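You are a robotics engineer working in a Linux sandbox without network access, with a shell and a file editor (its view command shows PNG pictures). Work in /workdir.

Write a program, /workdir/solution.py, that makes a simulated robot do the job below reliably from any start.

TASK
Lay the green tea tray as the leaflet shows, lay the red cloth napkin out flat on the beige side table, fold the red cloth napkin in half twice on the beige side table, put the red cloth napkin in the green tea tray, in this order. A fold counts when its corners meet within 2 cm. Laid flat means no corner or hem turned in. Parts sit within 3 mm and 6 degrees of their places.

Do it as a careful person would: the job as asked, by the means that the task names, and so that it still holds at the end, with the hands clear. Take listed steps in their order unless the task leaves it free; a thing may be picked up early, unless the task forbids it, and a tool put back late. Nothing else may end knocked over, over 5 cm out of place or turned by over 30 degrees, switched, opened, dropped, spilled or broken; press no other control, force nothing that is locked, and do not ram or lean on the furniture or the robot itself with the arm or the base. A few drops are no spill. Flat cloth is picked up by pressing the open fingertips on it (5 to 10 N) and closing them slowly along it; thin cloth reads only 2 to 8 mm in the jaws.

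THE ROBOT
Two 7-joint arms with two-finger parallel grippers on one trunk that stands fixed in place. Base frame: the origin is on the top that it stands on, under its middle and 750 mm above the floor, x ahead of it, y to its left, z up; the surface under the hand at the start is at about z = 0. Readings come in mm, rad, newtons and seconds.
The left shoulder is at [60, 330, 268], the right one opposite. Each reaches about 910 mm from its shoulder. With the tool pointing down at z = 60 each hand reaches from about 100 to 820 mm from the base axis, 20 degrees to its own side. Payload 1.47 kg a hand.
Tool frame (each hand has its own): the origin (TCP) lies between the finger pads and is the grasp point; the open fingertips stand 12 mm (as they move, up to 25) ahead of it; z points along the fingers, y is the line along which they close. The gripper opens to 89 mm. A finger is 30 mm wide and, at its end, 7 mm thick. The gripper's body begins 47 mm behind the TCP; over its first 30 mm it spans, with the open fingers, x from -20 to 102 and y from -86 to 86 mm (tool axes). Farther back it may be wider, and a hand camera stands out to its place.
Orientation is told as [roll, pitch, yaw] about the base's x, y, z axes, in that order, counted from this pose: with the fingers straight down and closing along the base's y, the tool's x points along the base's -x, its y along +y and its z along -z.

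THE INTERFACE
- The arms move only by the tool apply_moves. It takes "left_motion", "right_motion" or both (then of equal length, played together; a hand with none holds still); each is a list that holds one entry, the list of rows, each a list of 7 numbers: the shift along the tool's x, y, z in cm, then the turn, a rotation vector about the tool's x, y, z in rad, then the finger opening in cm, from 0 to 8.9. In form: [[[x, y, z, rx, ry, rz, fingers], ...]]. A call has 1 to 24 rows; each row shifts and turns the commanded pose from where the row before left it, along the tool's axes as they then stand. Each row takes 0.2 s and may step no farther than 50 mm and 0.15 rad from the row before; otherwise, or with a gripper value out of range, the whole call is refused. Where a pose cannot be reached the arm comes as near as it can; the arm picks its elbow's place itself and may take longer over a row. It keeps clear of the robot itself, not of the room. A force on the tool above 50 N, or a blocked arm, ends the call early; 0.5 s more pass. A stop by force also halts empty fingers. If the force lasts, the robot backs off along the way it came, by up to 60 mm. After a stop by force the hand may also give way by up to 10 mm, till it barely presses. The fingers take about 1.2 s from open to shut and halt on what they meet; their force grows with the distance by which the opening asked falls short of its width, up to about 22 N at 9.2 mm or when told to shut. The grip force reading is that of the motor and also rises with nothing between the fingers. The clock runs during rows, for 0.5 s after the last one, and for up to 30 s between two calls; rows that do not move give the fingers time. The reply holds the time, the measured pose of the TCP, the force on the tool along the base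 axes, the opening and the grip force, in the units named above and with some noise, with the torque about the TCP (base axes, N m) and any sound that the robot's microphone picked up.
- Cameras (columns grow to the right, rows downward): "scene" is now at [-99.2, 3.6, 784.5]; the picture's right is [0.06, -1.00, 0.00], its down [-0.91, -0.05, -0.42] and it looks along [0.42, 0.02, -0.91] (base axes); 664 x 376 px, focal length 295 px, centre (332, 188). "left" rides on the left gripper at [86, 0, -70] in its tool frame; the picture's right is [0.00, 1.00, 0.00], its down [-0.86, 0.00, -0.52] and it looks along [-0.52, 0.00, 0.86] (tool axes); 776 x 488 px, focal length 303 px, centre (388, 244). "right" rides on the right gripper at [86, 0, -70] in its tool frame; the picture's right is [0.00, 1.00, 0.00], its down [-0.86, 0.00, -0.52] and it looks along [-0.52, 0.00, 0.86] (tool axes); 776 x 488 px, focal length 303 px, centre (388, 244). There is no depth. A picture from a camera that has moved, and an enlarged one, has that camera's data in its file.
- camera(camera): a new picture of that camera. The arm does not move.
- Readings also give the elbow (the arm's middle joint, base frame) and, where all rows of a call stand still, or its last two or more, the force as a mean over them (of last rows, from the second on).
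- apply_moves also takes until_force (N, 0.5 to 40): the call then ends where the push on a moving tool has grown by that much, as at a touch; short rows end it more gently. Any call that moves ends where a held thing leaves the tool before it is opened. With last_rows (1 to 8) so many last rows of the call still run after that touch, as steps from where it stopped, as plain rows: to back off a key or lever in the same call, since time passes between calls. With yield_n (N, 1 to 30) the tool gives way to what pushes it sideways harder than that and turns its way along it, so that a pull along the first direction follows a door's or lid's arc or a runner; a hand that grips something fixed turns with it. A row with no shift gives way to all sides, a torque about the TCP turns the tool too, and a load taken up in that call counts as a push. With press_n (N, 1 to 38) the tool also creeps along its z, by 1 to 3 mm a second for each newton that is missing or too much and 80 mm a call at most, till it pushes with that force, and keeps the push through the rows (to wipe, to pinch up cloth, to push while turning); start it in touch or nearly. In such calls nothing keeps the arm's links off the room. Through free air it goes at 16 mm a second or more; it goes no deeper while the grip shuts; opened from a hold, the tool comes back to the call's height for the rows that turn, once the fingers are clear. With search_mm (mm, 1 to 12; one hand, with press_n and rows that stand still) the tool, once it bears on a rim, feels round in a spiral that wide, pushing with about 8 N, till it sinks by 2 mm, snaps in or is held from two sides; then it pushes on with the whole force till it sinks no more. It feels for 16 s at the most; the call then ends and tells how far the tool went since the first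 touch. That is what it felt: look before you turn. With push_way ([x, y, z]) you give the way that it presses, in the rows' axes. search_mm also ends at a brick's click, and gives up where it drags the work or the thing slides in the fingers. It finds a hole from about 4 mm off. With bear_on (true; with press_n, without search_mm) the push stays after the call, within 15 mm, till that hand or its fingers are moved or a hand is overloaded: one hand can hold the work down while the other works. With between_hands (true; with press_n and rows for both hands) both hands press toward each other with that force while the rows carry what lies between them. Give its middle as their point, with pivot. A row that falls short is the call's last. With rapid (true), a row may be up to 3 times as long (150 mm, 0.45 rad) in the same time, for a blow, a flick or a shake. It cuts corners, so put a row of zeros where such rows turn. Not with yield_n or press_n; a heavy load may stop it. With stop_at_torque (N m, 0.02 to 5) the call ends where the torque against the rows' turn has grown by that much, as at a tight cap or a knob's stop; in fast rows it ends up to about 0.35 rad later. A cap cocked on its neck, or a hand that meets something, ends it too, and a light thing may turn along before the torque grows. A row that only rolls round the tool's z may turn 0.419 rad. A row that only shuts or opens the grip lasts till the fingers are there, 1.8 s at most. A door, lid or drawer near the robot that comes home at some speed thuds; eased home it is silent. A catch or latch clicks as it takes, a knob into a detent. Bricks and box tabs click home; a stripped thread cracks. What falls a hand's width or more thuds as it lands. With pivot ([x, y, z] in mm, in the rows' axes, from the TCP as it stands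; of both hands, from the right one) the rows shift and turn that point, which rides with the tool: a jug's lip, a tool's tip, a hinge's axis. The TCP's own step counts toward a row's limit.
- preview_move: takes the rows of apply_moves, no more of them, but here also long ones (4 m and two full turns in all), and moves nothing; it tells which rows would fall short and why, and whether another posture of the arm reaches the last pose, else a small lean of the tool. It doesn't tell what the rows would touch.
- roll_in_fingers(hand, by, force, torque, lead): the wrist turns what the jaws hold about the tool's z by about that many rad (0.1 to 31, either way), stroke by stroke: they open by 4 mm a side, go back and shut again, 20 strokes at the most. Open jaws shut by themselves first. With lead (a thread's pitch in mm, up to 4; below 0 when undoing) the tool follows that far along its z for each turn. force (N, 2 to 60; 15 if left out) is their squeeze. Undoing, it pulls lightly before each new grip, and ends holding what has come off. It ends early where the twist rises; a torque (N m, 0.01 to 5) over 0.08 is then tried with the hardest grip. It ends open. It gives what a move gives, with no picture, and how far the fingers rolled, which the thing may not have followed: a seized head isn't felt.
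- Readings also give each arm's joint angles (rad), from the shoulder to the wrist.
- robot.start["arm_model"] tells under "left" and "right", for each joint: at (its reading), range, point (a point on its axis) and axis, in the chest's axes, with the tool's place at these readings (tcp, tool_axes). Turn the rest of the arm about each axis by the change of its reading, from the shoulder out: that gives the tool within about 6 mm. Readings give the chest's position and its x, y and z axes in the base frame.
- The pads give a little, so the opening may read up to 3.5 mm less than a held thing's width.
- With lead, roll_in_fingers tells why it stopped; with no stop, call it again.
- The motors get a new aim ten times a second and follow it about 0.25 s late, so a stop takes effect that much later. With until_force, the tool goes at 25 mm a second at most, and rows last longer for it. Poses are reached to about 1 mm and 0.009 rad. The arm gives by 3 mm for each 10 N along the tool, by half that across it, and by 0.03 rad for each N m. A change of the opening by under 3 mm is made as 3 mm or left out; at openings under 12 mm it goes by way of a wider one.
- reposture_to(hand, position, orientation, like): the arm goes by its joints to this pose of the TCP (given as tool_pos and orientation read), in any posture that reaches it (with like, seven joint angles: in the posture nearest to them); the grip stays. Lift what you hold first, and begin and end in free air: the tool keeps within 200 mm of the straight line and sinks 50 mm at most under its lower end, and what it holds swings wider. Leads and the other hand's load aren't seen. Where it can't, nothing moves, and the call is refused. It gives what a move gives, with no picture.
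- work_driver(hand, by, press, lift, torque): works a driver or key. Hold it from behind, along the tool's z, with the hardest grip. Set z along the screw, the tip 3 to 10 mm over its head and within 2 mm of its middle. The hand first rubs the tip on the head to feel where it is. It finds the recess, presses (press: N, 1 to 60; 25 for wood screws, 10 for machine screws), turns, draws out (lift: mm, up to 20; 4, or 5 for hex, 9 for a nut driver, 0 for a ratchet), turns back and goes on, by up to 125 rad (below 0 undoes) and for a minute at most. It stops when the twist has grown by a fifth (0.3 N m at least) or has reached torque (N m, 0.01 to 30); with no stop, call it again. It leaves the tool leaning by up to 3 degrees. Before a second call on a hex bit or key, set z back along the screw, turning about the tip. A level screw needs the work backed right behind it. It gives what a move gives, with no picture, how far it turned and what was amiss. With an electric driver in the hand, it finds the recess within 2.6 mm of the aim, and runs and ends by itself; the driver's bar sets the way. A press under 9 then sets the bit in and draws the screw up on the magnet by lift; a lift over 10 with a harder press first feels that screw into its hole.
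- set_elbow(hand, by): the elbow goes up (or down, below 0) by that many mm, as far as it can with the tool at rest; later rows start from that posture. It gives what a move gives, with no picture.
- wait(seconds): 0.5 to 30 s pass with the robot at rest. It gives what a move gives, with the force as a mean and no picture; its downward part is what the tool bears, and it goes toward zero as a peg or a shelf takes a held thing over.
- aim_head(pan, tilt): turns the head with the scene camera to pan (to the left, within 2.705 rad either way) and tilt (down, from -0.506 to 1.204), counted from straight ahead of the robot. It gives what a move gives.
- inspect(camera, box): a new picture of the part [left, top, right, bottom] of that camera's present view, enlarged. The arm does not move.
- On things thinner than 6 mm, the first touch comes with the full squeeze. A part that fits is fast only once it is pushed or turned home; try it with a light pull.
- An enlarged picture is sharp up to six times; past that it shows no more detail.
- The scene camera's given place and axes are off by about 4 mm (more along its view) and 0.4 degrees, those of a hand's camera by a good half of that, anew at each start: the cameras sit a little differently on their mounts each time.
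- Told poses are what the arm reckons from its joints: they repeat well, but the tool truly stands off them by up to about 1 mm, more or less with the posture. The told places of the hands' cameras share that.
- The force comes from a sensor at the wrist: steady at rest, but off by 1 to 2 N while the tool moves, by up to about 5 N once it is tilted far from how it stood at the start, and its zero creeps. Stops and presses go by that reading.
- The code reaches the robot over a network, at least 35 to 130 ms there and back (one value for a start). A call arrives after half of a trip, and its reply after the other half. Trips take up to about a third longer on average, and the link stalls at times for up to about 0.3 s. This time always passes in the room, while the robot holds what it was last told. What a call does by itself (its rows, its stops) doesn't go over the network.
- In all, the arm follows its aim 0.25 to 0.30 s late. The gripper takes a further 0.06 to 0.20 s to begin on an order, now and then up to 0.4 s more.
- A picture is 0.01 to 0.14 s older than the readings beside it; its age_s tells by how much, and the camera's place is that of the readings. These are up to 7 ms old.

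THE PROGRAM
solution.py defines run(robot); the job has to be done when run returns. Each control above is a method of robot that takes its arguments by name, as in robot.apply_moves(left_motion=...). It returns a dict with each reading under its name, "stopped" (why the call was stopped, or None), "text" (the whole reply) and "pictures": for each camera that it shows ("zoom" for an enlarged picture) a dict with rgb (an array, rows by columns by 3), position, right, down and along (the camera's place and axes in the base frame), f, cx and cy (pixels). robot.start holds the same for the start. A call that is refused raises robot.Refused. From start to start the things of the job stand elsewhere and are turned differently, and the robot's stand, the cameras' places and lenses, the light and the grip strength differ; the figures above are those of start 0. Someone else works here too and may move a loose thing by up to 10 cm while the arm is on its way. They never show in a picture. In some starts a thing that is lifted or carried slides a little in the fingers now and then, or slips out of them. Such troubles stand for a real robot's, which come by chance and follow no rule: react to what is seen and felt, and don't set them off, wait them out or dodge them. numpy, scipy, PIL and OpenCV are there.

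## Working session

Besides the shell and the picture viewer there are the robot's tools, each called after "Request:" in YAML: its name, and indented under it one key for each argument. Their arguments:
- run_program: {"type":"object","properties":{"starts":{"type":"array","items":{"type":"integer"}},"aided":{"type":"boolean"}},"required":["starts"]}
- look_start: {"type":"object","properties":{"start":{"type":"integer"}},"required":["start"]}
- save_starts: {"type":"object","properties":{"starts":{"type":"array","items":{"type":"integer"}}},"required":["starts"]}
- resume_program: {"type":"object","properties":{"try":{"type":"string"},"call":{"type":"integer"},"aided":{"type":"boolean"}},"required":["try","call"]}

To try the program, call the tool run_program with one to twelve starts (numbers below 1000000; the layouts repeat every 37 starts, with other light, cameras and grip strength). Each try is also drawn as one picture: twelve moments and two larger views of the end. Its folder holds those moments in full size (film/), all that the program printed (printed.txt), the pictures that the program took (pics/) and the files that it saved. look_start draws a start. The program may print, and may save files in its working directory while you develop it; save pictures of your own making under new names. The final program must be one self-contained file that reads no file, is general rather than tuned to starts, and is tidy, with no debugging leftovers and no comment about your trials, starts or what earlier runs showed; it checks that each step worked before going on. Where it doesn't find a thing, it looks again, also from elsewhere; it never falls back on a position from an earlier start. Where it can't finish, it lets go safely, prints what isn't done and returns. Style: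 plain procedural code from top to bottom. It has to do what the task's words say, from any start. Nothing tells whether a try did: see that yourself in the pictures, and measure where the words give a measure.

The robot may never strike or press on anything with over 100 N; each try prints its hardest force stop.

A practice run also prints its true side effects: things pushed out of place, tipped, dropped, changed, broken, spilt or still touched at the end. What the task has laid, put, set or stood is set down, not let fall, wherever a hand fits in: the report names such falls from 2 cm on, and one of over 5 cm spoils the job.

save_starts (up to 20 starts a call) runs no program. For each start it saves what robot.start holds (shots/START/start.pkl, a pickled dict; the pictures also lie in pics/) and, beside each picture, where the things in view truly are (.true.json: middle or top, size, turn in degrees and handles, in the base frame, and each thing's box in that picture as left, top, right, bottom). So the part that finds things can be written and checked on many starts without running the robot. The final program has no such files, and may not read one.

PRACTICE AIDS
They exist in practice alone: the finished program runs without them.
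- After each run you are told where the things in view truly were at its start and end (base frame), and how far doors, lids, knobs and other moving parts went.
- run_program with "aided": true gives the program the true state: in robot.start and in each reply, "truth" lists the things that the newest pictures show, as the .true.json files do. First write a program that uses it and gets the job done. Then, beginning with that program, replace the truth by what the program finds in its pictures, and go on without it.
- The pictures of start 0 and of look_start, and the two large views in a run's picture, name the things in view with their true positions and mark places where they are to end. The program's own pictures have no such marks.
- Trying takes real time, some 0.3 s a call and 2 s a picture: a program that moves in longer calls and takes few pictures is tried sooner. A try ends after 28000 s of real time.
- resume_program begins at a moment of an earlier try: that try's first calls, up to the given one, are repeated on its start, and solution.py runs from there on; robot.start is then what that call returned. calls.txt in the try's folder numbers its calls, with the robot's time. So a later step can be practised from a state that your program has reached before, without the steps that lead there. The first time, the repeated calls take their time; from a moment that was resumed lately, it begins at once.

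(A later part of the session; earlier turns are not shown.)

```bash
cd /workdir && cat src/cloth.py
```

```text
# ---------------------------------------------------------------- handling cloth

def slack(hand, xy, z=30.0):
    """How far points are inside the space where a hand that points down may work at any yaw."""
    x, y = np.moveaxis(np.asarray(xy, float), -1, 0)
    (far, left), (row_x, row_y) = now["table"][1], now["row"][:2]
    own, other = (np.hypot(x - 60, y - 330 * s) for s in ((1, -1) if hand == "left" else (-1, 1)))
    leaflet = np.hypot(np.maximum(now["leaflet"][0] - x, 0), np.maximum(y - now["leaflet"][1], 0))
    beaker = np.hypot(x - row_x, y - row_y - RING_PITCH)
    nearest = 219 + (0.2 * max(640 - left, 0) if hand == "left" else 0)
    return np.min([reach_at(z) - 12 - own, own - nearest + 0.12 * z, other - 187 + 0.06 * z, far - 120 - x, left - 115 - y, leaflet - 110, beaker - 145, y - row_y - 180, x - 165], 0)


def off_arm(p, hand, q):
    """How far points p are from an arm that reaches from its shoulder to points q."""
    arm, to_p = q - SHOULDER[hand], p - SHOULDER[hand]
    along = np.clip((arm * to_p).sum(-1) / (arm * arm).sum(-1), 0, 1)
    return np.linalg.norm(to_p - along[..., None] * arm, axis=-1)


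def hands_room(left, right):
    """How far the hands are inside their spaces at these points, and clear of each other's arms."""
    clear = np.minimum(190.0, 0.9 * np.linalg.norm(left - right, axis=-1))
    return np.min([slack("left", left), slack("right", right), off_arm(left, "right", right) - clear, off_arm(right, "left", left) - clear], 0)


def line_room(middle, way, ahead, half):
    """The room for both hands at the ends of a line that lies across a direction, some way ahead of a middle."""
    return hands_room(*(in_frame(middle, way, ahead, side * half * np.sign(np.cos(way))) for side in (1, -1)))


def work_spot():
    return np.array([390.0, np.clip(now["row"][1] + 470, 40.0, 190.0)])


def find_lane(sides, half, path, wish, turns, size, suits=None):
    """Where to lay hanging cloth of a size down: the end of the way, its direction, and the path shortened to fit.

    suits rates the cloth's middle and direction for the step that is to follow.
    """
    ends = mesh((180, now["row"][1] + 180), now["table"][1] - 110, 10.0, 0.0)[..., :2].reshape(-1, 2)
    best = (-np.inf,)
    for way in wish + np.unique([turns, np.negative(turns)]):
        middles = in_frame(ends, way, 14 - size[0] / 2, 0.0)
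        rims = [in_frame(middles, way, a * size[0] / 2, b * size[1] / 2) for a in (-1, 1) for b in (-1, 1)]
        lies = np.min([np.maximum(slack("left", p), slack("right", p)) for p in rims], 0)
        merit = 0.25 * np.minimum(lies, 25) - 0.03 * abs(middles - work_spot()).sum(1) - 7 * abs(way - wish) + (suits(middles, way) if suits else 0)
        for scale in (1.0, 0.94, 0.88, 0.82, 0.76):
            free = np.full(len(ends), np.inf)
            for back, z in path:
                spots = {h: in_frame(ends, way, -back * scale, side * half) for h, side in sides.items()}
                clear = [off_arm(spots[a], b, spots[b]) - min(150, 1.75 * half) for a in spots for b in spots if a != b]
                free = np.min([free, *clear, *(slack(h, p, z + TIP) for h, p in spots.items())], 0)
            total = merit + 2 * np.minimum(free, 2) + 110 * scale
            if total.max() > best[0]:
                best = total.max(), ends[total.argmax()], way, [(back * scale, z) for back, z in path]
                now["dev_lane"] = free[total.argmax()], lies[total.argmax()], suits and suits(middles[total.argmax()], way)
    note("lane", best[1], best[2], best[3][0], "free, lies, suits", *now["dev_lane"])
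    return best[1:]


def fingertips(hand):
    return position(hand) + TIP * attitude(hand)[:, 2]


def held_at(tips, lean):
    return {"p": tips - TIP * tool(0.0, lean)[:, 2], "lean": lean}


def unwrapped(hand, p, yaw):
    return azimuth(hand, p) - twist(hand, p, yaw)


def faces_point(p, yaw, other):
    """Whether the camera of a hand at p is on the side of a point close by."""
    return np.linalg.norm(other - p) < 245 and unit(p - other) @ heading(yaw) > 0.45


def either_way(hand, p, yaw, turn, later, other=None):
    """Of a yaw at p and its opposite, the one that leaves the wrist most room for a turn and the points that follow.

    The hand's camera is kept from facing the point where the other hand works.
    """
    def spare(y):
        first, crowded = twist(hand, p, y), other is not None and faces_point(p, y, other)
        return min(3 * (np.pi - abs(first - np.pi)) - 0.7, 0.9, *(np.pi - abs(azimuth(hand, q) - y - turn - np.pi) for q in later)) - 0.6 * crowded

    return max((unwrapped(hand, p, yaw + k * np.pi) for k in (0, 1)), key=lambda y: spare(y) - 0.02 * wrist_travel(hand, p, y))


def bear(holds, frames, step=25.0):
    """Carry cloth through frames (middle, direction, half the hands' distance, height of the fingertips).

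    holds gives each hand's side of the direction, its yaw against it, and how far it leans ahead when it is high up,
    which swings the fingertips back. Returns whether all still hold.
    """
    paths = {hand: [] for hand in holds}
    for middle, way, half, z in frames:
        for hand, (side, yaw, lean) in holds.items():
            tips = at(in_frame(middle, way, 0.0, side * half), z)
            yaw = np.clip(way + yaw, azimuth(hand, tips) - 2 * np.pi + 0.4, azimuth(hand, tips) - 0.4)
            lean *= np.clip((z - 40) / 250, 0, 1)
            paths[hand].append({**held_at(tips - at(120 * np.sin(lean) * heading(way), 0.0), lean_to(way, lean)), "yaw": yaw})
    return glide(paths, step) and all(width(h) > 1.2 for h in holds)


def lane_ends(lane, aside):
    return [in_frame(lane[0], lane[1], -back, aside) for back in (0, lane[2][0][0])]


def held_line(sides, lane):
    """The middle between the hands' fingertips, the way that they face (within half a turn of a lane's) and half their distance."""
    left, right = fingertips("left")[:2], fingertips("right")[:2]
    way = np.arctan2(*(left - right)[::-1]) - sides["left"] * np.pi / 2
    return (left + right) / 2, lane[1] + wrap(way - lane[1]), np.linalg.norm(left - right) / 2


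def lifting(middle, way, half, lane, new_half):
    """Frames that lift cloth from where it is held to the start of a lane."""
    end, new_way, path = lane
    first, last = np.r_[middle, way, half, min(path[0][1], 150)], np.r_[end - path[0][0] * heading(new_way), new_way, new_half, path[0][1]]
    steps = np.linspace(first, last, 2 + int(abs(new_way - way) / 0.5))
    return [(s[:2], *s[2:]) for s in steps]


def landing(lane, half):
    end, way, path = lane
    return [(end - back * heading(way), way, half, z) for back, z in path[1:]]


def squeeze(hands, **options):
    """Shut fingers that are nearly closed, and once more where they halt with a weak grip."""
    for _ in range(3):
        move({h: [{"grip": 6.0}] for h in hands}, **options)
        move({h: [{"grip": 0.0}] for h in hands})
        hands = [h for h in hands if now["reply"][h + "_grip_force"] < 15]
        if not hands:
            return


def pinch(spots, gap, top=4.0):
    """Press the open fingertips on the cloth, close them along it and lift a little. Returns the widths that they hold."""
    move({h: [{"p": at(xy, position(h)[2]), "grip": gap}, {"p": at(xy, top + tips_ahead(gap) + 12), "step": 25}] for h, xy in spots.items()})
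    press_down(spots, PRESS)
    move({h: [{"grip": 14.0, "rows": int(gap / 6)}] for h in spots}, press_n=PRESS)
    squeeze(list(spots), press_n=PRESS)
    move({h: [{"p": position(h) + [0, 0, 8], "step": 8}] for h in spots})
    note("pinch", {h: (width(h), now["reply"][h + "_grip_force"], gap) for h in spots})
    return np.array([width(h) for h in spots])


def stretch(most):
    """Draw the hands apart until the cloth between them is taut; returns how far apart they then are."""
    left, right = position("left"), position("right")
    more = unit(left - right) * (most - np.linalg.norm(left - right)) / 2
    move({"left": [{"p": left + more}], "right": [{"p": right - more}]}, 5.0, until_force=2.5)
    return np.linalg.norm(position("left") - position("right"))


def leave(hands, way, gap=22.0, ahead=25.0):
    """Open the fingers and go off the cloth, ahead and up."""
    move({h: [{"grip": gap, "rows": 2}] for h in hands})
    move({h: [{"p": position(h) + at(ahead * heading(way), 25), "step": 12}, {"p": position(h) + at(ahead * heading(way), 95)}] for h in hands})


def press_down(hands, press):
    """Bring the fingertips down on the cloth and press."""
    for hand in hands:
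        go(hand, p=at(position(hand), tips_ahead(width(hand)) - 6), step=3, options={"until_force": 3.0})
    move({h: [{"rows": 3}] for h in hands}, press_n=press)


def unpinch(hands, gap, slide=(0.0, 0.0)):
    """Open the fingers along the table, which spreads the pinched ridge out again, and lift them."""
    press_down(hands, 5.0)
    move({h: [{"p": position(h) + at(slide, 0.0), "grip": gap, "rows": int(gap / 6)}, {"rows": 2}] for h in hands}, press_n=5.0)
    move({h: [{"p": position(h) + [0, 0, 20], "step": 10}, {"p": position(h) + [0, 0, 90]}] for h in hands})


def forget_napkin():
    """The napkin is about to change: its folds, and which of its grips and hems were tried, no longer count."""
    now.update(folds=[], creases=[], held=[], tried=[])


def give_up_hold(hands):
    """Lower what the hands still hold to the table and let it go."""
    note("GIVE UP", [width(h) for h in hands])
    forget_napkin()
    glide({h: [{"p": at(position(h), min(position(h)[2], 60.0))}] for h in hands}, 25.0)
    leave(hands, 0.0, 40.0, 0.0)


def hover(hand, xy, yaw, gap):
    """Go above a point of the napkin and look at it from there."""
    rise(hand, 110.0)
    travel(hand, at(xy, 120.0), yaw, then=[{"p": at(xy, 27.0)}], grip=gap)
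    grid = mesh(xy - 130, xy + 130, CELL, 2.0)
    pic = picture(hand)
    keep(tag("hover_" + hand[0]), pic)
    return shape_of(grid, *cloth_layers(pic, grid))


def make_way(xy):
    """Before both hands go to their points: take the right one out of the left one's way to xy."""
    if np.linalg.norm(np.linspace(position("left")[:2], xy, 20) - position("right")[:2], axis=1).min() < 260:
        park("right")


def draw_in(xy):
    """Press on the napkin where it lies too close to a shoulder or a wall, and slide it toward the open."""
    hand = min(HANDS, key=lambda h: reach(h, xy))
    shift = work_spot() + [0, 110] - xy
    way = np.arctan2(*shift[::-1]) if reach(hand, xy) > 260 else azimuth(hand, xy)
    lean = lean_to(way, 0.4)
    take_turn(hand)
    rise(hand, HOVER)
    travel(hand, at(xy + 90 * heading(way), 130.0), way + np.pi, grip=14.0)
    glide({hand: [held_at(at(xy, z), lean) for z in (90.0, 45.0)]})
    down = {"push_way": (attitude(hand).T @ [0, 0, -1]).tolist()}
    go(hand, p=position(hand) - [0, 0, 45], step=4, options={"until_force": 2.5})
    go(hand, p=position(hand) + at(120 * unit(heading(way) + unit(shift)), 0.0), step=12, options={"press_n": 4.0, **down})
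    go(hand, p=position(hand) + [0, 0, 90])
    now["napkin"] = now["napkin"] + 110 * unit(heading(way) + unit(shift))


def view_napkin():
    """The napkin's shape from above, in as many views as it takes to see all of it."""
    (_, right), (far, left) = now["table"]
    grid = mesh((-20, max(right, now["row"][1] - 160)), (far - 12, left - 12), CELL, 2.0)
    searches = [(250, left - 220), work_spot(), (500, left - 220), (330, now["row"][1] + 100)]
    layers, aim, looks = np.zeros((3,) + grid.shape[:2]), now["napkin"], 0
    while True:
        hand = "left" if aim[1] > now["row"][1] + 200 else "right"
        spot = np.array([max(aim[0], 340.0), min(aim[1], left - 170)]) - SHOULDER[hand]
        spot = at(SHOULDER[hand] + unit(spot) * min(np.linalg.norm(spot), 540.0), 410.0)
        take_turn(hand)
        rise(hand, HOVER)
        travel(hand, spot, azimuth(hand, spot) + np.pi, lean=lean_to(azimuth(hand, spot), -0.2), grip=OPEN)
        pic = picture(hand)
        seen = np.array(cloth_layers(pic, grid))
        layers = np.where(seen[2] > 0, seen, layers)
        shape = shape_of(grid, layers[0], layers[1], layers[2] > 0)
        if shape is None and not searches:
            raise RuntimeError("the napkin was not found")
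        looks += shape is not None
        if shape is not None and (shape["hidden"].mean() < 0.01 or looks == 3):
            now["napkin"] = shape["middle"]
            saw(pic, shape)
            return shape
        aim = searches.pop(0) if shape is None else shape["middle"] + 90 * unit(shape["outline"][shape["hidden"]].mean(0) - shape["middle"])


# ---------------------------------------------------------------- laying the napkin flat

def grips_of(shape, hems):
    """Places near the rim where a ridge can be pinched up along the weave: what each lies on, and what it is worth."""
    tips, grips = tips_of(shape), []
    corners = [t["p"] for t in tips if t["square"] > 0.55]
    for tip in tips:
        for side in (-1, 1):
            ridge = tip["way"] - side * np.pi / 4
            if tip["square"] > 0.55:
                grips.append({"p": in_frame(tip["p"], ridge, 13.0, side * 38.0), "ridge": ridge, "on": "corner", "worth": 0.4 * tip["square"]})
            elif tip["angle"] < 2.0:
                grips.append({"p": in_frame(tip["p"], ridge, 12.0, side * 27.0), "ridge": ridge, "on": "tip", "worth": 0.3 * tip["square"] - 0.2})
    for hem in hems:
        count = len(hem["points"])
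        for i in np.linspace(1, count - 2, count // 4 + 2).astype(int):
            to_corner = min((np.linalg.norm(hem["points"][i] - c) for c in corners), default=200.0)
            if to_corner > 60:
                worth = min(count / 30, 1.0) * (0.35 + 0.3 * (85 < to_corner < 190)) - 0.1
                grips.append({"p": hem["points"][i] + 13 * heading(hem["ways"][i]), "ridge": hem["ways"][i], "on": "hem", "worth": worth})
    points, ways, _ = rim_of(shape)
    for p, way in zip(points[::6], ways[::6]):
        spot = p + 20 * heading(way)
        if all(np.linalg.norm(spot - c) > 60 for c in corners):
            ridge = way + wrap(4 * (weave_at(shape, spot) - way)) / 4
            grips.append({"p": spot, "ridge": ridge, "on": "cloth", "worth": -0.25 * any(np.linalg.norm(spot - t["p"]) < 45 for t in tips)})
    for grip in grips:
        grip["cover"] = read(shape, "patch", in_frame(grip["p"], grip["ridge"], [[-8], [0], [12]], [-22, -15, 15, 22])).mean()
        if any(np.cos(grip["ridge"] - way) < -0.8 for way in now["folds"] + now["creases"]):
            grip.update(on="cloth", worth=-0.5)
    return [g for g in grips if g["cover"] > 0.8]


def come_over(hand, shape, p, yaw, gap, landmark=None):
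    """Hover over a point of the napkin and return its place as seen from there; None if the napkin no longer lies as it did."""
    closer = hover(hand, p, yaw, gap)
    if closer is None:
        return None
    landmark = p if landmark is None else landmark
    window = mesh(landmark - 45, landmark + 45, 3.0, 0.0)[..., :2].reshape(-1, 2)
    shifts = mesh((-12, -12), (12.1, 12.1), 1.5, 0.0)[..., :2].reshape(-1, 2)
    misfit = sum(abs(read(closer, layer, window + shifts[:, None]) - read(shape, layer, window)).mean(1) for layer in ("patch", "stripes"))
    best = np.argmin(misfit + 0.0005 * np.linalg.norm(shifts, axis=1))
    note("closer", hand, shifts[best], misfit[best])
    return p + shifts[best] * (misfit[best] < 0.22) if misfit[best] < 0.38 else None


def facing(shape, left, right):
    """For two points of the rim: the way from the napkin's body to the line through them, and each hand's side of that way."""
    line = np.arctan2(*(left - right)[::-1])
    side = 1 if (left - shape["middle"]) @ heading(line - np.pi / 2) > 0 else -1
    return line - side * np.pi / 2, {"left": side, "right": -side}


def pinch_up(spots, gap):
    """Pinch crumpled cloth, again and wider where the fingers come up empty. Returns whether all hands hold it."""
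    for more in (0.0, 10.0):
        pinch(spots, gap + more, 22.0)
        spots = {h: xy for h, xy in spots.items() if width(h) < 1.3}
        if not spots:
            return True
    return False


def hang(shape, grip):
    """Lift the napkin by one grip until it hangs free, and draw it out along the table."""
    p, gap = grip["p"], 34.0 if grip["on"] == "tip" else 40.0
    hand = "left"
    lane = find_lane({hand: 0}, 0.0, HANG, -np.pi / 2, np.arange(0, 1.0, 0.15), (400, 120))
    end, way, path = lane
    turn = wrap(way - np.arctan2(*(p - shape["middle"])[::-1]))
    yaw = either_way(hand, p, grip["ridge"], turn, [end - path[0][0] * heading(way), end])
    take_turn(hand)
    p = come_over(hand, shape, p, yaw, gap)
    if p is None:
        return
    holds = {hand: (0, yaw + turn - way, 0.0)}
    forget_napkin()
    if not (pinch_up({hand: p}, gap) and bear(holds, lifting(p, way - turn, 0.0, lane, 0.0), 45.0) and bear(holds, landing(lane, 0.0), 32.0)):
        return give_up_hold([hand])
    leave([hand], way, 30.0, 20.0)
    now["napkin"] = end - 170 * heading(way)


def ready_hands(shape, grips, half, gap, path, turns, suits=None):
    """Choose a lane for spreading, and bring both hands over their grips. Returns the lane, spots and holds, or None."""
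    way, sides = facing(shape, *(g["p"] for g in grips.values()))
    spots, others = {}, {"left": grips["right"]["p"], "right": grips["left"]["p"]}
    for wish, swings in (((1 - sides["left"]) * np.pi / 2, turns), (way, (0, 0.15))):
        lane = find_lane(sides, half, path, wish, swings, (SIDE, SIDE), suits)
        turn = wrap(lane[1] - way)
        yaws = {h: either_way(h, g["p"], g["ridge"], turn, lane_ends(lane, sides[h] * half), others[h]) for h, g in grips.items()}
        if not all(faces_point(g["p"], yaws[h], others[h]) for h, g in grips.items()):
            break
    else:
        return None
    make_way(grips["left"]["p"])
    for hand in HANDS:
        spots[hand] = come_over(hand, shape, grips[hand]["p"], yaws[hand], gap)
        if spots[hand] is None:
            return None
    return lane, spots, {h: (sides[h], yaws[h] + turn - lane[1], 0.0) for h in HANDS}


def spread(shape, grips):
    """Lift the napkin by two grips, draw it taut between them and lay it down, folded there, with its body trailing."""
    ready = ready_hands(shape, grips, 142.0, 38.0, SPREAD, (0, 0.15, 0.3, 0.45))
    if ready is None:
        return
    lane, spots, holds = ready
    sides = {h: holds[h][0] for h in HANDS}
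    forget_napkin()
    half = np.linalg.norm(spots["left"] - spots["right"]) / 2
    if not (pinch_up(spots, 38.0) and bear(holds, lifting(*held_line(sides, lane), lane, min(half - 4, 130)), 35.0)):
        return give_up_hold(HANDS)
    half = stretch(320.0) / 2 - 4
    if half > 153:
        lane = find_lane(sides, 190.0, DIAGONAL, lane[1], (0, 0.15, 0.3, 0.45), (278, 300))
        bear(holds, [(lane[0] - lane[2][0][0] * heading(lane[1]), lane[1], half, lane[2][0][1])])
        half = stretch(410.0) / 2 - 4
    note("taut", 2 * half + 8)
    film("taut")
    if not bear(holds, landing(lane, half)):
        return give_up_hold(HANDS)
    leave(HANDS, lane[1], 30.0, 15.0)
    now["napkin"], now["creases"] = lane[0] - 125 * heading(lane[1]), [lane[1]]


def flaw(hems, way):
    """How much the hem that faces a direction is turned in or crumpled (0 to 1)."""
    return np.clip((85 - sum((np.cos(hem["ways"] - way) < -0.8).sum() for hem in hems)) / 33, 0, 1)


def spread_by_hem(shape, grips):
    """Lift the napkin by a ridge along one hem, so that the other hems fall open, lay it down and smooth the ridge out.

    It is laid so that it can be folded next, or taken by the hem opposite a side that is still turned in.
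    """
    span = np.linalg.norm(grips["left"]["p"] - grips["right"]["p"])
    faces, hems = facing(shape, *(g["p"] for g in grips.values()))[0], hems_of(shape)
    wishes = {k: 0.12 + 0.3 * flaw(hems, faces - k * np.pi / 2) * shape["share"] for k in (-1, 1)}

    def suits(middles, way):
        rooms = [(wish, line_room(middles, way + k * np.pi / 2, 130.0, 143.0)) for k, wish in wishes.items()]
        rooms.append((0.4, np.maximum(*(line_room(middles, way + k * np.pi / 2, 0.0, 144.0) for k in (0, 1)))))
        return sum(wish * np.clip(room, -40, 12) for wish, room in rooms)

    ready = ready_hands(shape, grips, min(span / 2 + 8, 144.0), 36.0, BY_HEM, (0, 0.2, 0.4, 0.55, 0.67, 0.78), suits)
    if ready is None:
        return
    lane, spots, holds = ready
    if pinch(spots, 36.0, 12.0).min() < 1.3:
        return unpinch(HANDS, 36.0, 14 * heading(faces))
    earlier = now["held"]
    forget_napkin()
    holds = {h: (side, yaw - wrap(2 * yaw - np.pi) / 2, 0.42) for h, (side, yaw, _) in holds.items()}
    middle, way, half = held_line({h: holds[h][0] for h in HANDS}, lane)
    if not bear(holds, lifting(middle, way, half - 1, lane, half - 2), 35.0):
        return give_up_hold(HANDS)
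    half = stretch(310.0) / 2 - 3
    note("taut", 2 * half + 6, "span", span)
    film("taut")
    if not bear(holds, landing(lane, half)[:-1]):
        return give_up_hold(HANDS)
    film("landed")
    unpinch(HANDS, 42.0, 30 * heading(lane[1]))
    now["napkin"], now["held"] = lane[0] - 140 * heading(lane[1]), [w + lane[1] - way for w in earlier[-3:]] + [lane[1]]


def hem_grips(shape, hems):
    """Places where a ridge can be pinched up along the rim: each with the way into the cloth, and what it is worth."""
    places = []
    for tip in tips_of(shape):
        for side in (-1, 1) if tip["square"] > 0.55 else ():
            inward = tip["way"] + side * np.pi / 4
            places.append((in_frame(tip["p"], inward, 0.0, -side * 14.0), inward, "corner", 0.5))
    for hem in hems:
        places += [(hem["points"][i], hem["ways"][i], "hem", 0.0) for i in np.linspace(0, len(hem["points"]) - 1, len(hem["points"]) // 7 + 2).astype(int)]
    if shape["share"] > 0.72:
        points, ways, stray = rim_of(shape)
        places += [(points[i], ways[i], "cloth", -0.4) for i in np.flatnonzero(stray < 6)[::4]]
    grips = [{"p": p + 28 * heading(inward), "inward": inward, "ridge": inward + np.pi / 2, "on": on, "worth": worth} for p, inward, on, worth in places]
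    return [g for g in grips if read(shape, "patch", in_frame(g["p"], g["inward"], [[-20], [0], [22]], [-8, 0, 8])).mean() > 0.8]


def rate_hem(shape, hems, left, right):
    """How promising it is to lift the napkin by a ridge through two grips at its rim."""
    way, _ = facing(shape, left["p"], right["p"])
    if max(np.cos(g["inward"] - way) for g in (left, right)) > -0.95:
        return -np.inf
    value = 3.0 + np.linalg.norm(left["p"] - right["p"]) / 100 + 1.6 * flaw(hems, way + np.pi)
    line, hemmed = np.linspace(left["p"], right["p"], 20) + 28 * heading(way), np.vstack([shape["middle"]] + [h["points"] for h in hems])
    if np.mean(np.linalg.norm(line[:, None] - hemmed, axis=-1).min(1) < 16) > 0.62:
        return value
    return value - 1.2 if shape["share"] > 0.72 and max((shape["outline"] - left["p"]) @ heading(way)) < 60 else -np.inf


def rate_spread(shape, hems, left, right):
    """How promising it is to spread the napkin by any two grips."""
    beyond = max((shape["outline"] - left["p"]) @ heading(facing(shape, left["p"], right["p"])[0]))
    return min(np.linalg.norm(left["p"] - right["p"]), 290) / 200 - beyond * np.clip(5 * (shape["share"] - 0.45), 0, 1) / 110


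def promise(grip):
    """What a grip is worth, less if it was tried before."""
    return grip["worth"] - 0.6 * sum(np.linalg.norm(grip["p"] - p) < 25 for p in now["tried"])


def unfold(shape):
    """One step toward a flat napkin: spread it by a hem, else by two grips far apart, else hang it by one."""
    hems, choices = hems_of(shape), []
    grips = grips_of(shape, hems)
    for step, rate, places in ((spread_by_hem, rate_hem, hem_grips(shape, hems)), (spread, rate_spread, grips)):
        near = {h: [g for g in places if slack(h, g["p"]) > 0] for h in HANDS}
        for left, right in itertools.product(near["left"], near["right"]):
            line = left["p"] - right["p"]
            if np.linalg.norm(line) > 200 and line[1] > -30:
                again = sum(np.cos(w - facing(shape, left["p"], right["p"])[0]) > 0.8 for w in now["held"])
                choices.append((rate(shape, hems, left, right) + promise(left) + promise(right) + 0.2 * unit(line)[1] - 0.6 * again, step, left, right))
    for value, step, left, right in sorted(choices, key=lambda c: -c[0]):
        if np.isfinite(value) and shape["share"] > 0.235 and hands_room(left["p"], right["p"]) > 0 and len(now["tried"]) < 10:
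            note(step.__name__.upper(), value, [(g["p"], g["on"], round(g["worth"], 2)) for g in (left, right)])
            now["tried"] += [left["p"], right["p"]]
            return step(shape, {"left": left, "right": right})
    grip = max(grips, key=lambda g: promise(g) + 0.7 * (g["on"] in ("tip", "corner")) + g["cover"] + 0.01 * min(slack("left", g["p"]), 5)
               + (np.linalg.norm(g["p"] - shape["middle"]) - 0.5 * np.linalg.norm(g["p"] - work_spot())) / 300)
    note("HANG", grip["p"], grip["on"], grip["worth"], slack("left", grip["p"]))
    now["tried"].append(grip["p"])
    if slack("left", grip["p"]) > 0:
        return hang(shape, grip)
    draw_in(grip["p"])


def lies_flat(shape):
    """Whether four corners lie out at their full distances, with the square between them filled."""
    corners = np.array([t["p"] for t in tips_of(shape) if t["square"] > 0.5])
    if len(corners) != 4:
        return False
    spans = np.sort(np.linalg.norm(corners[:, None] - corners, axis=-1), axis=1)
    hemmed = sum(len(hem["points"]) for hem in hems_of(shape))
    return spans[:, 1].min() > 290 and spans[:, 3].min() > 416 and shape["share"] > 0.91 and box_of(shape)[3] > 0.94 and hemmed > 320
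```

```bash
cd /workdir && cat src/tray.py src/arm.py
```

```text
# ---------------------------------------------------------------- the tea things

def find_table_and_tray():
    """Look round with the head; returns about where the tray is."""
    extents, tray = [], None
    for pan, tilt in ((0.0, 1.1), (0.35, 1.0), (-0.35, 1.0), (-0.6, 1.15)):
        call("aim_head", pan=pan, tilt=tilt)
        table, spot = table_and_tray(picture("scene"))
        extents += list(table or [])
        tray = spot if tray is None else tray
        if extents and tray is not None and np.ptp(extents, axis=0)[1] > 750:
            break
    if not extents or tray is None:
        raise RuntimeError("the table and the tray were not found")
    now["table"] = np.min(extents, 0), np.max(extents, 0)
    return tray


def find_row(near):
    """Find the rings with the right hand's camera, and correct that camera by views from both ends of the row."""
    views, rows = [], []
    rise("right", 170.0)
    for yaw, shift, z in ((1.3, (-20, 0), 170), (-1.3, (-20, 0), 170), (-0.9, (-100, 40), 260), (0.9, (-100, -40), 260)):
        near = rows[0][:2] if rows else near
        spot = at(near + shift, z)
        travel("right", spot, easy_yaw("right", spot, yaw))
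        pic = picture("right")
        row = find_rings(pic, near)
        if row is not None:
            views.append(remounted(pic, -now["mount"].get("right", np.zeros(6))))
            rows.append(row)
            now["row"] = row
        if len(views) >= 2:
            mount, row, misfit = calibrate(views, rows)
            note("calibrated", mount, row, misfit)
            if misfit < 0.35:
                now["mount"]["right"], now["row"] = mount, row
                break
    if not rows:
        raise RuntimeError("the tray's rings were not found")


def on_tray(xy, margin=0.0):
    """Whether points lie within the tray's outline, widened by a margin."""
    x, y, way = now["row"]
    d = np.asarray(xy)[..., :2] - [x, y]
    return (abs(d @ heading(way) + RING_AHEAD) < TRAY[0] + margin) & (abs(d @ heading(way + np.pi / 2)) < TRAY[1] + margin)


def wanted(kind):
    return [k for k, _ in SETTING].count(kind) - [p["kind"] for p in now["laid"]].count(kind)


def notice(pic):
    """Bring the list of parts that are yet to be laid up to date; returns those seen in this picture."""
    lo, hi = now["table"]
    near = pic["position"][:2]
    span = 1.6 * pic["position"][2]
    lo, hi = np.maximum([60, lo[1]], near - span), np.minimum(hi, near + span)
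    seen = [p for p in find_parts(pic, PARTS, lo, hi) if all(np.linalg.norm(p["foot"][:2] - q["foot"][:2]) > 50 for q in now["laid"])]
    seen = [p for p in seen if p["score"] > 0.6 and (p["foot"][0] < now["row"][0] + 50 or p["foot"][1] > now["row"][1] + 140)]
    for p in seen:
        if on_tray(p["foot"]):
            p["foot"] = fit_rims(pic, PARTS[p["kind"]]["rims"], at(p["foot"], TRAY_FLOOR))[0]
    unseen = [p for p in now["parts"] if all(np.linalg.norm(p["foot"] - q["foot"]) > 40 for q in seen)]
    unseen.sort(key=lambda p: -np.linalg.norm(project(pic, p["foot"]) - [pic["cx"], pic["cy"] - 60]))
    now["parts"] = [p for kind in PARTS for p in [q for q in seen + unseen if q["kind"] == kind][:wanted(kind)]]
    grid = mesh(lo, hi, 12.0, 20.0)
    values, visible = sample(pic, grid, tints(pic))
    red = grid[visible & (values[..., 1] > 0.5)][:, :2]
    hidden = [xy for xy in now["cloth"] if not sample(pic, at(xy, 20.0)[None])[1][0]]
    now["cloth"] = hidden + list(red)
    return seen


def survey(kind=None):
    """Look over the table until the parts that are still wanted, or one of the given kind, are known."""
    hi, row = now["table"][1], now["row"]
    for hand, spot, wish in (("left", (hi[0] - 300, hi[1] - 210, 370), 0.0), ("left", (hi[0] - 300, hi[1] - 420, 370), 0.0),
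                             ("left", (hi[0] - 330, hi[1] - 300, 370), -1.6), ("left", (hi[0] - 330, hi[1] - 300, 370), 1.6),
                             ("right", (row[0] - 110, row[1] + 250, 330), 1.2), ("right", (row[0] - 110, row[1], 300), 1.2)):
        take_turn(hand)
        rise(hand, HOVER)
        travel(hand, np.array(spot), easy_yaw(hand, spot, wish), grip=OPEN)
        notice(picture(hand))
        kinds = [p["kind"] for p in now["parts"]]
        if kind in kinds or all(kinds.count(k) == wanted(k) for k in PARTS):
            return True
    return False


def holds(hand, kind):
    return abs(width(hand) - PARTS[kind]["width"]) < 5


def take(hand, kind, foot, yaw, gap, lift=22.0):
    """From above a part: go down round it, grip it and lift it a little. Returns where its foot is in the tool's axes."""
    shape = PARTS[kind]
    z = foot[2] + shape["tips"] + tips_ahead(shape["width"])
    move({hand: [{"p": at(foot, position(hand)[2]), "yaw": yaw, "grip": gap}, {"p": at(foot, foot[2] + shape["height"] + 32)}]})
    blocked = go(hand, p=at(foot, z), step=5, options={"until_force": 6.0})["stopped"]
    if not blocked:
        offset = attitude(hand).T @ (foot - position(hand))
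        go(hand, grip=shape["width"] + 3.0)
        go(hand, grip=max(shape["width"] - 12.0, 0.0))
        if holds(hand, kind):
            go(hand, p=position(hand) + [0, 0, lift], step=12)
        if holds(hand, kind):
            return offset * [1, 0, 1]
    note("take failed", blocked, width(hand))
    let_go(hand, gap)
    return None


def let_go(hand, gap):
    go(hand, grip=gap)
    p = position(hand)
    move({hand: [{"p": p + [0, 0, 20], "step": 10}, {"p": at(p, max(HOVER, p[2] + 60))}]})


def pick(hand, part):
    """Pick up a part after looking again from right above it. Returns its foot in the tool's axes, or None.

    Close to a wall the hand leans away from it, and only moves the part into the open.
    """
    kind, things = part["kind"], obstacles(but=part)
    gap = min(PARTS[kind]["width"] + 22.0, OPEN)
    grasp = part["foot"] + [0, 0, PARTS[kind]["tips"] + tips_ahead(gap)]
    take_turn(hand)
    tilt, yaw = 0.0, roomy_yaw(hand, grasp, gap, things)
    if room(grasp, yaw, gap, things[things[:, 3] > 500]) < 18:
        tilt, yaw = max((tilt, yaw), (0.3, roomy_yaw(hand, grasp, gap, things, 0.3)), key=lambda c: room(grasp, c[1], gap, things, c[0]) + 10 * c[0])
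    if room(grasp, yaw, gap, things, tilt) < 2:
        gap = PARTS[kind]["width"] + 9.0
    rise(hand, HOVER)
    travel(hand, at(grasp, HOVER), yaw, then=[{"p": grasp}], lean=lean_to(yaw, -tilt), grip=OPEN)
    seen = [p for p in notice(picture(hand)) if p["kind"] == kind and np.linalg.norm(p["foot"] - part["foot"]) < 15]
    now["parts"] = [p for p in now["parts"] if p is not part and not any(p is q for q in seen)]
    if not seen:
        return None
    check(kind, seen[0]["foot"], (tilt, room(at(seen[0]["foot"], grasp[2]), yaw, gap, obstacles(), tilt)))
    offset = take(hand, kind, seen[0]["foot"], yaw, gap)
    if offset is None:
        notice(picture(hand))
    elif tilt:
        return move_off_wall(hand, kind, offset, gap)
    return offset


def move_off_wall(hand, kind, offset, gap):
    """Stand a held part down again a little way from the wall, without turning the hand."""
    foot, yaw, things = at(position(hand) + attitude(hand) @ offset, 0.0), yaw_and_lean(hand)[0], obstacles()
    grasp = position(hand) - [0, 0, 22]

    def merit(shift):
        free = min(room(grasp + k * shift, yaw, gap, things[things[:, 3] < 500], 0.3) for k in (0.5, 1.0))
        alone = (np.linalg.norm(things[:, :2] - (foot + shift)[:2], axis=1) - things[:, 2]).min()
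        return min(free, 12) + min(alone, 55) + min(*(now["table"][1] - (foot + shift)[:2]), 110) - 0.05 * np.linalg.norm(shift)

    shift = max((s for s in mesh((-100, -90), (1, 91), 10.0, 0.0).reshape(-1, 3) if turnable(hand, grasp + s, yaw, 0.25)), key=merit)
    go(hand, p=position(hand) + shift, step=20)
    if holds(hand, kind) and set_down(hand, kind, offset, foot + shift) is not None:
        now["parts"].append({"kind": kind, "foot": foot + shift, "score": 1.0})
        return let_go(hand, gap)
    look_for_lost(hand)


def carry(hand, kind, offset, xy, yaw, height):
    """Carry a part to a point, no higher than the things along the way ask for. Returns whether it is still held."""
    here, things = position(hand), obstacles()
    things = things[things[:, 3] < 100]
    line = np.vstack([np.linspace(a, b, 20) for a, b in pairs([s[:2] for s in plan(hand, route(hand, at(xy, here[2]), yaw))])])
    near = np.linalg.norm(things[:, None, :2] - line, axis=-1).min(1) - things[:, 2]
    under = max(np.max(things[near < 75, 3], initial=0.0), np.max(things[near < 140, 3], initial=0.0) - offset[2] - 42)
    z = max(under + 18, height) + offset[2]
    go(hand, p=at(here, z), step=25)
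    if holds(hand, kind):
        travel(hand, at(xy, z), yaw)
    return holds(hand, kind)


def set_down(hand, kind, offset, foot):
    """Lower a held part until it stands at foot. Returns how far above that it met something (None: it is gone)."""
    p = foot - attitude(hand) @ offset
    go(hand, p=p + [0, 0, 4], step=4, options={"until_force": 4.0})
    if not now["reply"]["stopped"]:
        go(hand, p=p - [0, 0, 6], step=1.0, options={"until_force": 3.0})
    return position(hand)[2] - p[2] if holds(hand, kind) else None


def look_for_lost(hand):
    """After a part has left the fingers: look at where it was."""
    note("LOST", position(hand))
    go(hand, p=at(position(hand), HOVER + 60), grip=OPEN)
    notice(picture(hand))


def stand_aside(hand, kind, offset):
    """Stand a held part on a free spot that both hands reach."""
    things, row = obstacles(), now["row"]
    best = np.array([390.0, max(row[1] + 280, -60.0)])
    spots = mesh(best - [90, 50], best + [110, 130], 20.0, 0.0).reshape(-1, 3)
    spots = [s for s in spots if max(reach(h, s) for h in HANDS) < REACH - 30]
    spot = max(spots, key=lambda s: min((np.linalg.norm(things[:, :2] - s[:2], axis=1) - things[:, 2]).min(), 140) - 0.05 * np.linalg.norm(s[:2] - best))
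    yaw = roomy_yaw(hand, at(spot, offset[2]), OPEN, things)
    if carry(hand, kind, offset, spot[:2], yaw, 22.0 if hand == "left" else 38.0):
        go(hand, p=at(spot, offset[2] + 18), step=20)
        if set_down(hand, kind, offset, spot) is not None:
            now["parts"].append({"kind": kind, "foot": spot, "score": 1.0})
            return let_go(hand, min(PARTS[kind]["width"] + 22.0, OPEN))
    look_for_lost(hand)


def fetch(kind):
    """Get a part of this kind into the right hand; returns its foot in the tool's axes."""
    for _ in range(10):
        part = min((p for p in now["parts"] if p["kind"] == kind), key=lambda p: reach("right", p["foot"]), default=None)
        if part is None:
            if not survey(kind):
                raise RuntimeError(f"no upright {kind} was found")
            continue
        hand = "right" if part["foot"][1] < max(now["row"][1] + 470, 90) and reach("right", part["foot"]) < REACH else "left"
        offset = pick(hand, part)
        if offset is not None and hand == "right":
            return offset
        if offset is not None:
            stand_aside("left", kind, offset)
    raise RuntimeError(f"the {kind} could not be picked up")


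def ring_yaw(ring):
    """The fingers close across the row, and the camera is on the side away from the pot."""
    return now["row"][2] + (np.pi / 2 if ring == 0 else -np.pi / 2)


def seat(kind, ring):
    """Where a part's foot belongs: on its ring, or between that and the middle of the part under it."""
    under = [p["off"] for p in now["laid"] if p["ring"] == ring and p["kind"] == PARTS[kind].get("on")]
    return ring_feet(now["row"])[ring] + at(0.7 * under[0] if under else (0, 0), PARTS[kind]["seat"])


def seat_held(kind, foot, offset):
    """From above its place, set the right hand's part down there; if it does not go home, stand it aside."""
    top = foot - attitude("right") @ offset + [0, 0, PARTS[kind]["sink"] + 5]
    move({"right": [{"p": at(top, position("right")[2]), "step": 30}, {"p": top, "step": 15}]})
    high = set_down("right", kind, offset, foot) if holds("right", kind) else None
    note("set down", kind, high, force("right"))
    if high is None:
        look_for_lost("right")
    elif high > (2.2 if "on" in PARTS[kind] else 9.0):
        go("right", p=top + [0, 0, 10], step=10)
        stand_aside("right", kind, offset + [0, 0, 2])
    else:
        let_go("right", PARTS[kind]["width"] + 7.0)
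        return True
    return False


def place(kind, ring, offset):
    """Carry the right hand's part to its place, if the tray still lies as it did. Returns whether it was let go there."""
    front = ring_feet(now["row"])[ring][:2] - 100 * heading(now["row"][2])
    if not carry("right", kind, offset, front, ring_yaw(ring), 40.0):
        look_for_lost("right")
        return False
    pic = picture("right")
    fits = [(*fit_rims(pic, RING, foot), foot) for foot in ring_feet(now["row"])]
    note("front", [(seen[:2] - foot[:2], round(share, 2)) for seen, share, foot in fits])
    if not any(share > 0.35 and np.linalg.norm(seen - foot) < 3 for seen, share, foot in fits):
        stand_aside("right", kind, offset)
        look_at_tray_again()
        return False
    rise("right", seat(kind, ring)[2] + PARTS[kind]["sink"] + 15 + offset[2])
    return seat_held(kind, seat(kind, ring), offset)


def look_at_tray_again():
    park("right")
    find_row(find_table_and_tray() + RING_AHEAD * heading(0.0))
    for part in now["laid"]:
        part["foot"] = at(ring_feet(now["row"])[part["ring"]], part["foot"][2])


def sight(kind, ring):
    """From above a ring: the foot of the part on it, and how far that is off the ring's middle; None if it is not there."""
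    for _ in range(2):
        foot, yaw = seat(kind, ring), ring_yaw(ring)
        travel("right", at(foot - 45 * tool(yaw)[:, 0], HOVER + 15), yaw)
        pic = picture("right")
        middle, share = fit_rims(pic, RING, ring_feet(now["row"])[ring])
        if share > 0.3:
            seen = find_near(pic, kind, foot, 22.0)
            note("sight", kind, (middle - ring_feet(now["row"])[ring])[:2], share, seen if seen is None else (seen - middle)[:2])
            check(kind, ring_feet(now["row"])[ring], "vs ring")
            now["row"][:2] += (middle - ring_feet(now["row"])[ring])[:2]
            return None if seen is None else (seen, (seen - middle)[:2])
        look_at_tray_again()
    return None


def true_up(kind, ring):
    """Measure a part against its ring, and take and set it again while it is off. Returns how far off it stays."""
    for allowed in (1.6, 1.8, 2.1, 2.6):
        seen = sight(kind, ring)
        if seen is None:
            notice(picture("right"))
            return None
        foot, off = seen
        if np.linalg.norm(off) < allowed:
            return off
        offset = take("right", kind, foot, ring_yaw(ring), PARTS[kind]["width"] + 9.0, PARTS[kind]["sink"] + 5)
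        if offset is not None and not seat_held(kind, seat(kind, ring), offset):
            return None
    raise RuntimeError(f"the {kind} does not sit on its place")


def lay(kind, ring):
    for _ in range(6):
        off = true_up(kind, ring) if place(kind, ring, fetch(kind)) else None
        if off is not None:
            return now["laid"].append({"kind": kind, "ring": ring, "foot": seat(kind, ring), "off": off})
    raise RuntimeError(f"the {kind} could not be set on its place")


def lay_tray():
    for hand in HANDS:
        straighten(hand)
    find_row(find_table_and_tray() + RING_AHEAD * heading(0.0))
    survey()
    for kind, ring in SETTING:
        lay(kind, ring)

# ---------------------------------------------------------------- the arms in the room

def tips_ahead(gap):
    """How far the fingertips stand ahead of the TCP at an opening."""
    return 25.7 - 55.0 * (1 - np.sqrt(1 - ((gap / 2 - 8) / 55.0) ** 2))


def reach(hand, p):
    return np.linalg.norm(np.asarray(p)[..., :2] - SHOULDER[hand], axis=-1)


def reach_at(z):
    """How far from its shoulder a hand that points down reaches at a height."""
    return 76.0 + np.sqrt(649.0 ** 2 - (z - 21.0) ** 2)


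def turnable(hand, p, yaw, margin=0.3):
    return margin < twist(hand, p, yaw) < 2 * np.pi - margin


def wrist_travel(hand, p, yaw):
    return abs(twist(hand, p, yaw) - twist(hand, position(hand), yaw_and_lean(hand)[0]))


def easy_yaw(hand, p, wish=None):
    """A yaw at p that the wrist can take: near a wish if there is one, and with little turning."""
    yaws = [y for y in np.arange(-np.pi, np.pi, 0.05) if turnable(hand, p, y, 0.5)]
    return min(yaws, key=lambda y: (0 if wish is None else abs(wrap(y - wish))) + 0.1 * wrist_travel(hand, p, y))


def follow(hand, angles, p, axes, swing=0.0):
    """The least change of the joints toward a nearby pose, with a swing of the elbow that leaves the tool alone."""
    points, pivots, tcp, tool_axes = skeleton(hand, angles)
    jacobian = np.vstack([np.cross(pivots, tcp - points).T / 300, pivots.T])
    idle = np.linalg.svd(jacobian)[2][-1]
    sideways = np.cross(pivots[:3], points[3] - points[:3]).T @ idle[:3] @ np.cross([0, 0, 1], tcp - points[0])
    error = np.r_[(p - tcp) / 300, rotvec(axes @ tool_axes.T)]
    return angles + np.linalg.pinv(jacobian, 0.02) @ error + swing * np.sign(sideways) * idle


def ease(hand, angles):
    """How well an arm stands: its forearm off the side wall, its elbow upright and its joints off their stops."""
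    points, pivots, tcp, _ = skeleton(hand, angles)
    wall = now["table"][1][1] - (points[3][1] + FOREARM[0] * pivots[3][1] + FOREARM[1])
    aside = (points[3] - points[0])[:2] @ heading(azimuth(hand, tcp) + np.pi / 2)
    return min(wall, 25.0) - 0.05 * abs(aside) - 4 * abs(angles[2]) - 100 * max(abs(angles[6]) - 2.95, 0)


def mind_elbow(hand, stops, enough=20.0, sway=None):
    """Before a move: swing the elbow to where the whole way through the stops is easiest. Returns how easy it then is."""
    track = []
    for a, b in pairs(plan(hand, stops)):
        track += list(np.linspace(a, b, int(max(np.linalg.norm(b[:3] - a[:3]) / 50, abs(b[3] - a[3]) / 0.3)) + 2)[1:])

    def merit(angles):
        values = []
        for s in track:
            angles = follow(hand, angles, s[:3], tool(s[3], s[4:6]))
            values.append(ease(hand, angles))
        return min(values)

    start = joints(hand)
    _, _, p, axes = skeleton(hand, start)
    sway = sway or 4 + 0.15 * max(p[2] - 80, 0)
    choices = [(merit(start) + 4, None)]
    for swing in (-0.2, 0.2) if choices[0][0] < enough + 4 else ():
        angles = start
        for k in range(1, 9):
            angles = follow(hand, follow(hand, angles, p, axes, swing), p, axes)
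            if np.linalg.norm(skeleton(hand, (start + angles) / 2)[2] - p) > sway or ease(hand, angles) < min(ease(hand, start), 5):
                break
            choices.append((merit(angles) - 0.2 * k, angles))
    angles = max(choices, key=lambda c: c[0])[1]
    if angles is not None:
        call("reposture_to", hand=hand, position=position(hand).tolist(), orientation=now["reply"][hand + "_orientation"], like=angles.tolist())
    return merit(joints(hand))


def glide(paths, step=35.0):
    """Move one hand or both stop by stop, setting an elbow anew where the next stretches ask for it."""
    ahead = {h: stops + [{"p": at(stops[-1]["p"], max(stops[-1]["p"][2], 120.0))}] for h, stops in paths.items()}
    for k in range(len(next(iter(paths.values())))):
        for _ in range(4):
            if min([mind_elbow(h, ahead[h][k:k + 3], enough=10.0, sway=5.0) for h in paths]) > 2:
                break
            if move({h: [{"p": 0.75 * position(h) + 0.25 * paths[h][k]["p"]}] for h in paths}, step)["stopped"]:
                return False
        if move({h: stops[k:k + 1] for h, stops in paths.items()}, step)["stopped"]:
            return False
    return True


def straighten(hand):
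    """Bring an elbow that leans far to one side back over the arm."""
    angles = joints(hand)
    if abs(angles[2]) > 1.3 and abs(angles[1]) > 0.5:
        side = 1 if hand == "right" else -1
        spot = np.array([460.0, -260.0 * side, 440.0])
        wrist = 2.3 * np.sign(angles[6])
        yaw = wrap(azimuth(hand, spot) - np.pi - side * wrist)
        go(hand, p=at(position(hand), spot[2]))
        like = [side * azimuth(hand, spot), -0.2, 0.0, 1.7, 0.0, 1.6, wrist]
        call("reposture_to", hand=hand, position=spot.tolist(), orientation=[0.0, 0.0, float(yaw)], like=[float(v) for v in like])


def obstacles(but=None):
    """Everything that a hand might meet, as rows of x, y, radius and height."""
    lo, hi = now["table"]
    rows = [(*p["foot"][:2], 31.0, p["foot"][2] + PARTS[p["kind"]]["height"]) for p in now["parts"] + now["laid"] if p is not but]
    rows += [(*xy, 8.0, 60.0) for xy in now["cloth"]]
    rows += [(hi[0] + 15, y, 15.0, 2000.0) for y in np.arange(lo[1], hi[1], 15)]
    rows += [(x, hi[1] + 15, 15.0, 2000.0) for x in np.arange(-100, hi[0], 15)]
    rows += [(*SHOULDER[h], 70.0, 330.0) for h in HANDS]
    if "row" in now:
        x, y = now["row"][:2]
        rows += [(x + 70 + 0.36 * z, y + d, 5.0, z + 25) for z in range(0, 260, 25) for d in range(-280, 290, 15)]
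        rows += [(x - RING_AHEAD + a * TRAY[0], y + b * TRAY[1], 6.0, 20.0) for t in np.linspace(-1, 1, 25) for a, b in ((t, 1), (t, -1), (1, t), (-1, t))]
    return np.array(rows)


def room(p, yaw, gap, things, tilt=0.0):
    """The least level distance between a hand, upright or tilted toward its camera, and the things that reach up to it."""
    local = (things[:, :2] - p[:2]) @ tool(yaw)[:2, :2]
    boxes = ((-15, 15, gap / 2 + 9, -25), (-15, 15, gap / 2 + 22, 10), (-14, 14, 89, 35), (-40, 40, 54, 45), (0, 106, 48, 52), (-60, 0, 30, 76))
    least = 100.0
    for back, front, half, above in boxes:
        tall = things[:, 3] > p[2] + above - tilt * front
        dx = np.maximum(back + tilt * above - local[tall, 0], local[tall, 0] - front - tilt * (above + 30))
        dy = abs(local[tall, 1]) - half
        distance = np.hypot(np.maximum(dx, 0), np.maximum(dy, 0)) + np.minimum(np.maximum(dx, dy), 0)
        least = np.min(distance - things[tall, 2], initial=least)
    return least


def roomy_yaw(hand, p, gap, things, tilt=0.0):
    yaws = [y for y in np.arange(-np.pi, np.pi, 0.1) if turnable(hand, p, y, 0.4)]
    return max(yaws, key=lambda y: min(room(p, y, gap, things, tilt), 25.0) - 1.5 * wrist_travel(hand, p, y))


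def route(hand, p, yaw, **stop):
    """Stops on the way to a pose; near the walls and the leaflet the hand draws back and does its turning in the open."""
    here, things = position(hand), obstacles()
    things = things[things[:, 3] > min(here[2], p[2]) + 42]
    direct = [dict(stop, p=p, yaw=yaw)]
    a, b = plan(hand, direct)
    rooms = [room(s[:3], s[3], OPEN, things) for s in np.linspace(a, b, 16)]
    if min(rooms) > min(rooms[0] - 3, rooms[-1] - 3, 20):
        return direct
    hi = now["table"][1]
    x_most = min(hi[0] - 190, now["row"][0] - 80 if "row" in now else hi[0])
    opens = [np.clip(q, [290, -2000, 0], [x_most if q[1] < hi[1] - 480 else hi[0] - 190, hi[1] - 160, 2000]) for q in (here, p)]
    opens[0][0] = opens[1][0] = min(opens[0][0], opens[1][0])
    other, side = (position("right"), 1) if hand == "left" else (position("left"), -1)
    for q in opens:
        if np.linalg.norm((q - other)[:2]) < 240:
            q[1] = min(other[1] + side * np.sqrt(240 ** 2 - (q[0] - other[0]) ** 2), hi[1] - 130)
    return [{"p": opens[0]}, dict(stop, p=opens[1], turn=b[3] - a[3]), {"p": p}]


def travel(hand, p, yaw, then=(), **stop):
    """Go through free air to a pose, with the elbow set for the way there and for the stops that are to follow."""
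    stop.setdefault("lean", (0.0, 0.0))
    for _ in range(3):
        before = width(hand)
        for _ in range(3):
            if mind_elbow(hand, route(hand, p, yaw, **stop) + list(then)) > 0:
                break
            a, b = plan(hand, route(hand, p, yaw, **stop))[:2]
            go(hand, p=0.7 * a[:3] + 0.3 * b[:3], turn=0.3 * (b[3] - a[3]))
        move({hand: route(hand, p, yaw, **stop)})
        if np.linalg.norm(position(hand) - p) < 6 or ("grip" not in stop and width(hand) < before - 3):
            return
        go(hand, p=position(hand) + at(60 * unit(SHOULDER[hand] + [300, 0] - position(hand)[:2]), 30), step=20)
    raise RuntimeError(f"the {hand} arm is held up on its way")


def rise(hand, z):
    if position(hand)[2] < z - 3:
        if position(hand)[2] > 80:
            mind_elbow(hand, [{"p": at(position(hand), z)}], enough=10.0)
        go(hand, p=at(position(hand), z))


def park(hand):
    """Take a hand out of the other's way and out of the head camera's sight of the table's middle."""
    spot = np.array([450.0, min(now["table"][1][1] - 190, 520.0), 320.0]) if hand == "left" else np.array([330.0, -470.0, 320.0])
    if np.linalg.norm(position(hand) - spot) > 10:
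        rise(hand, HOVER)
        travel(hand, spot, easy_yaw(hand, spot))


def take_turn(hand):
    """Park the other hand, so that this one has the table to itself."""
    park("left" if hand == "right" else "right")


def let_everything_go():
    """Lower what a hand holds until it rests, open the fingers and lift both hands."""
    for hand in HANDS:
        if now["reply"][hand + "_grip_force"] > 8 and width(hand) > 1.2:
            go(hand, p=at(position(hand), 32.0), step=10, options={"until_force": 4.0})
        go(hand, grip=min(max(width(hand) + 12.0, 30.0), OPEN))
    for hand in HANDS:
        go(hand, p=at(position(hand), max(position(hand)[2], HOVER + 40)), lean=(0.0, 0.0), step=25)
```

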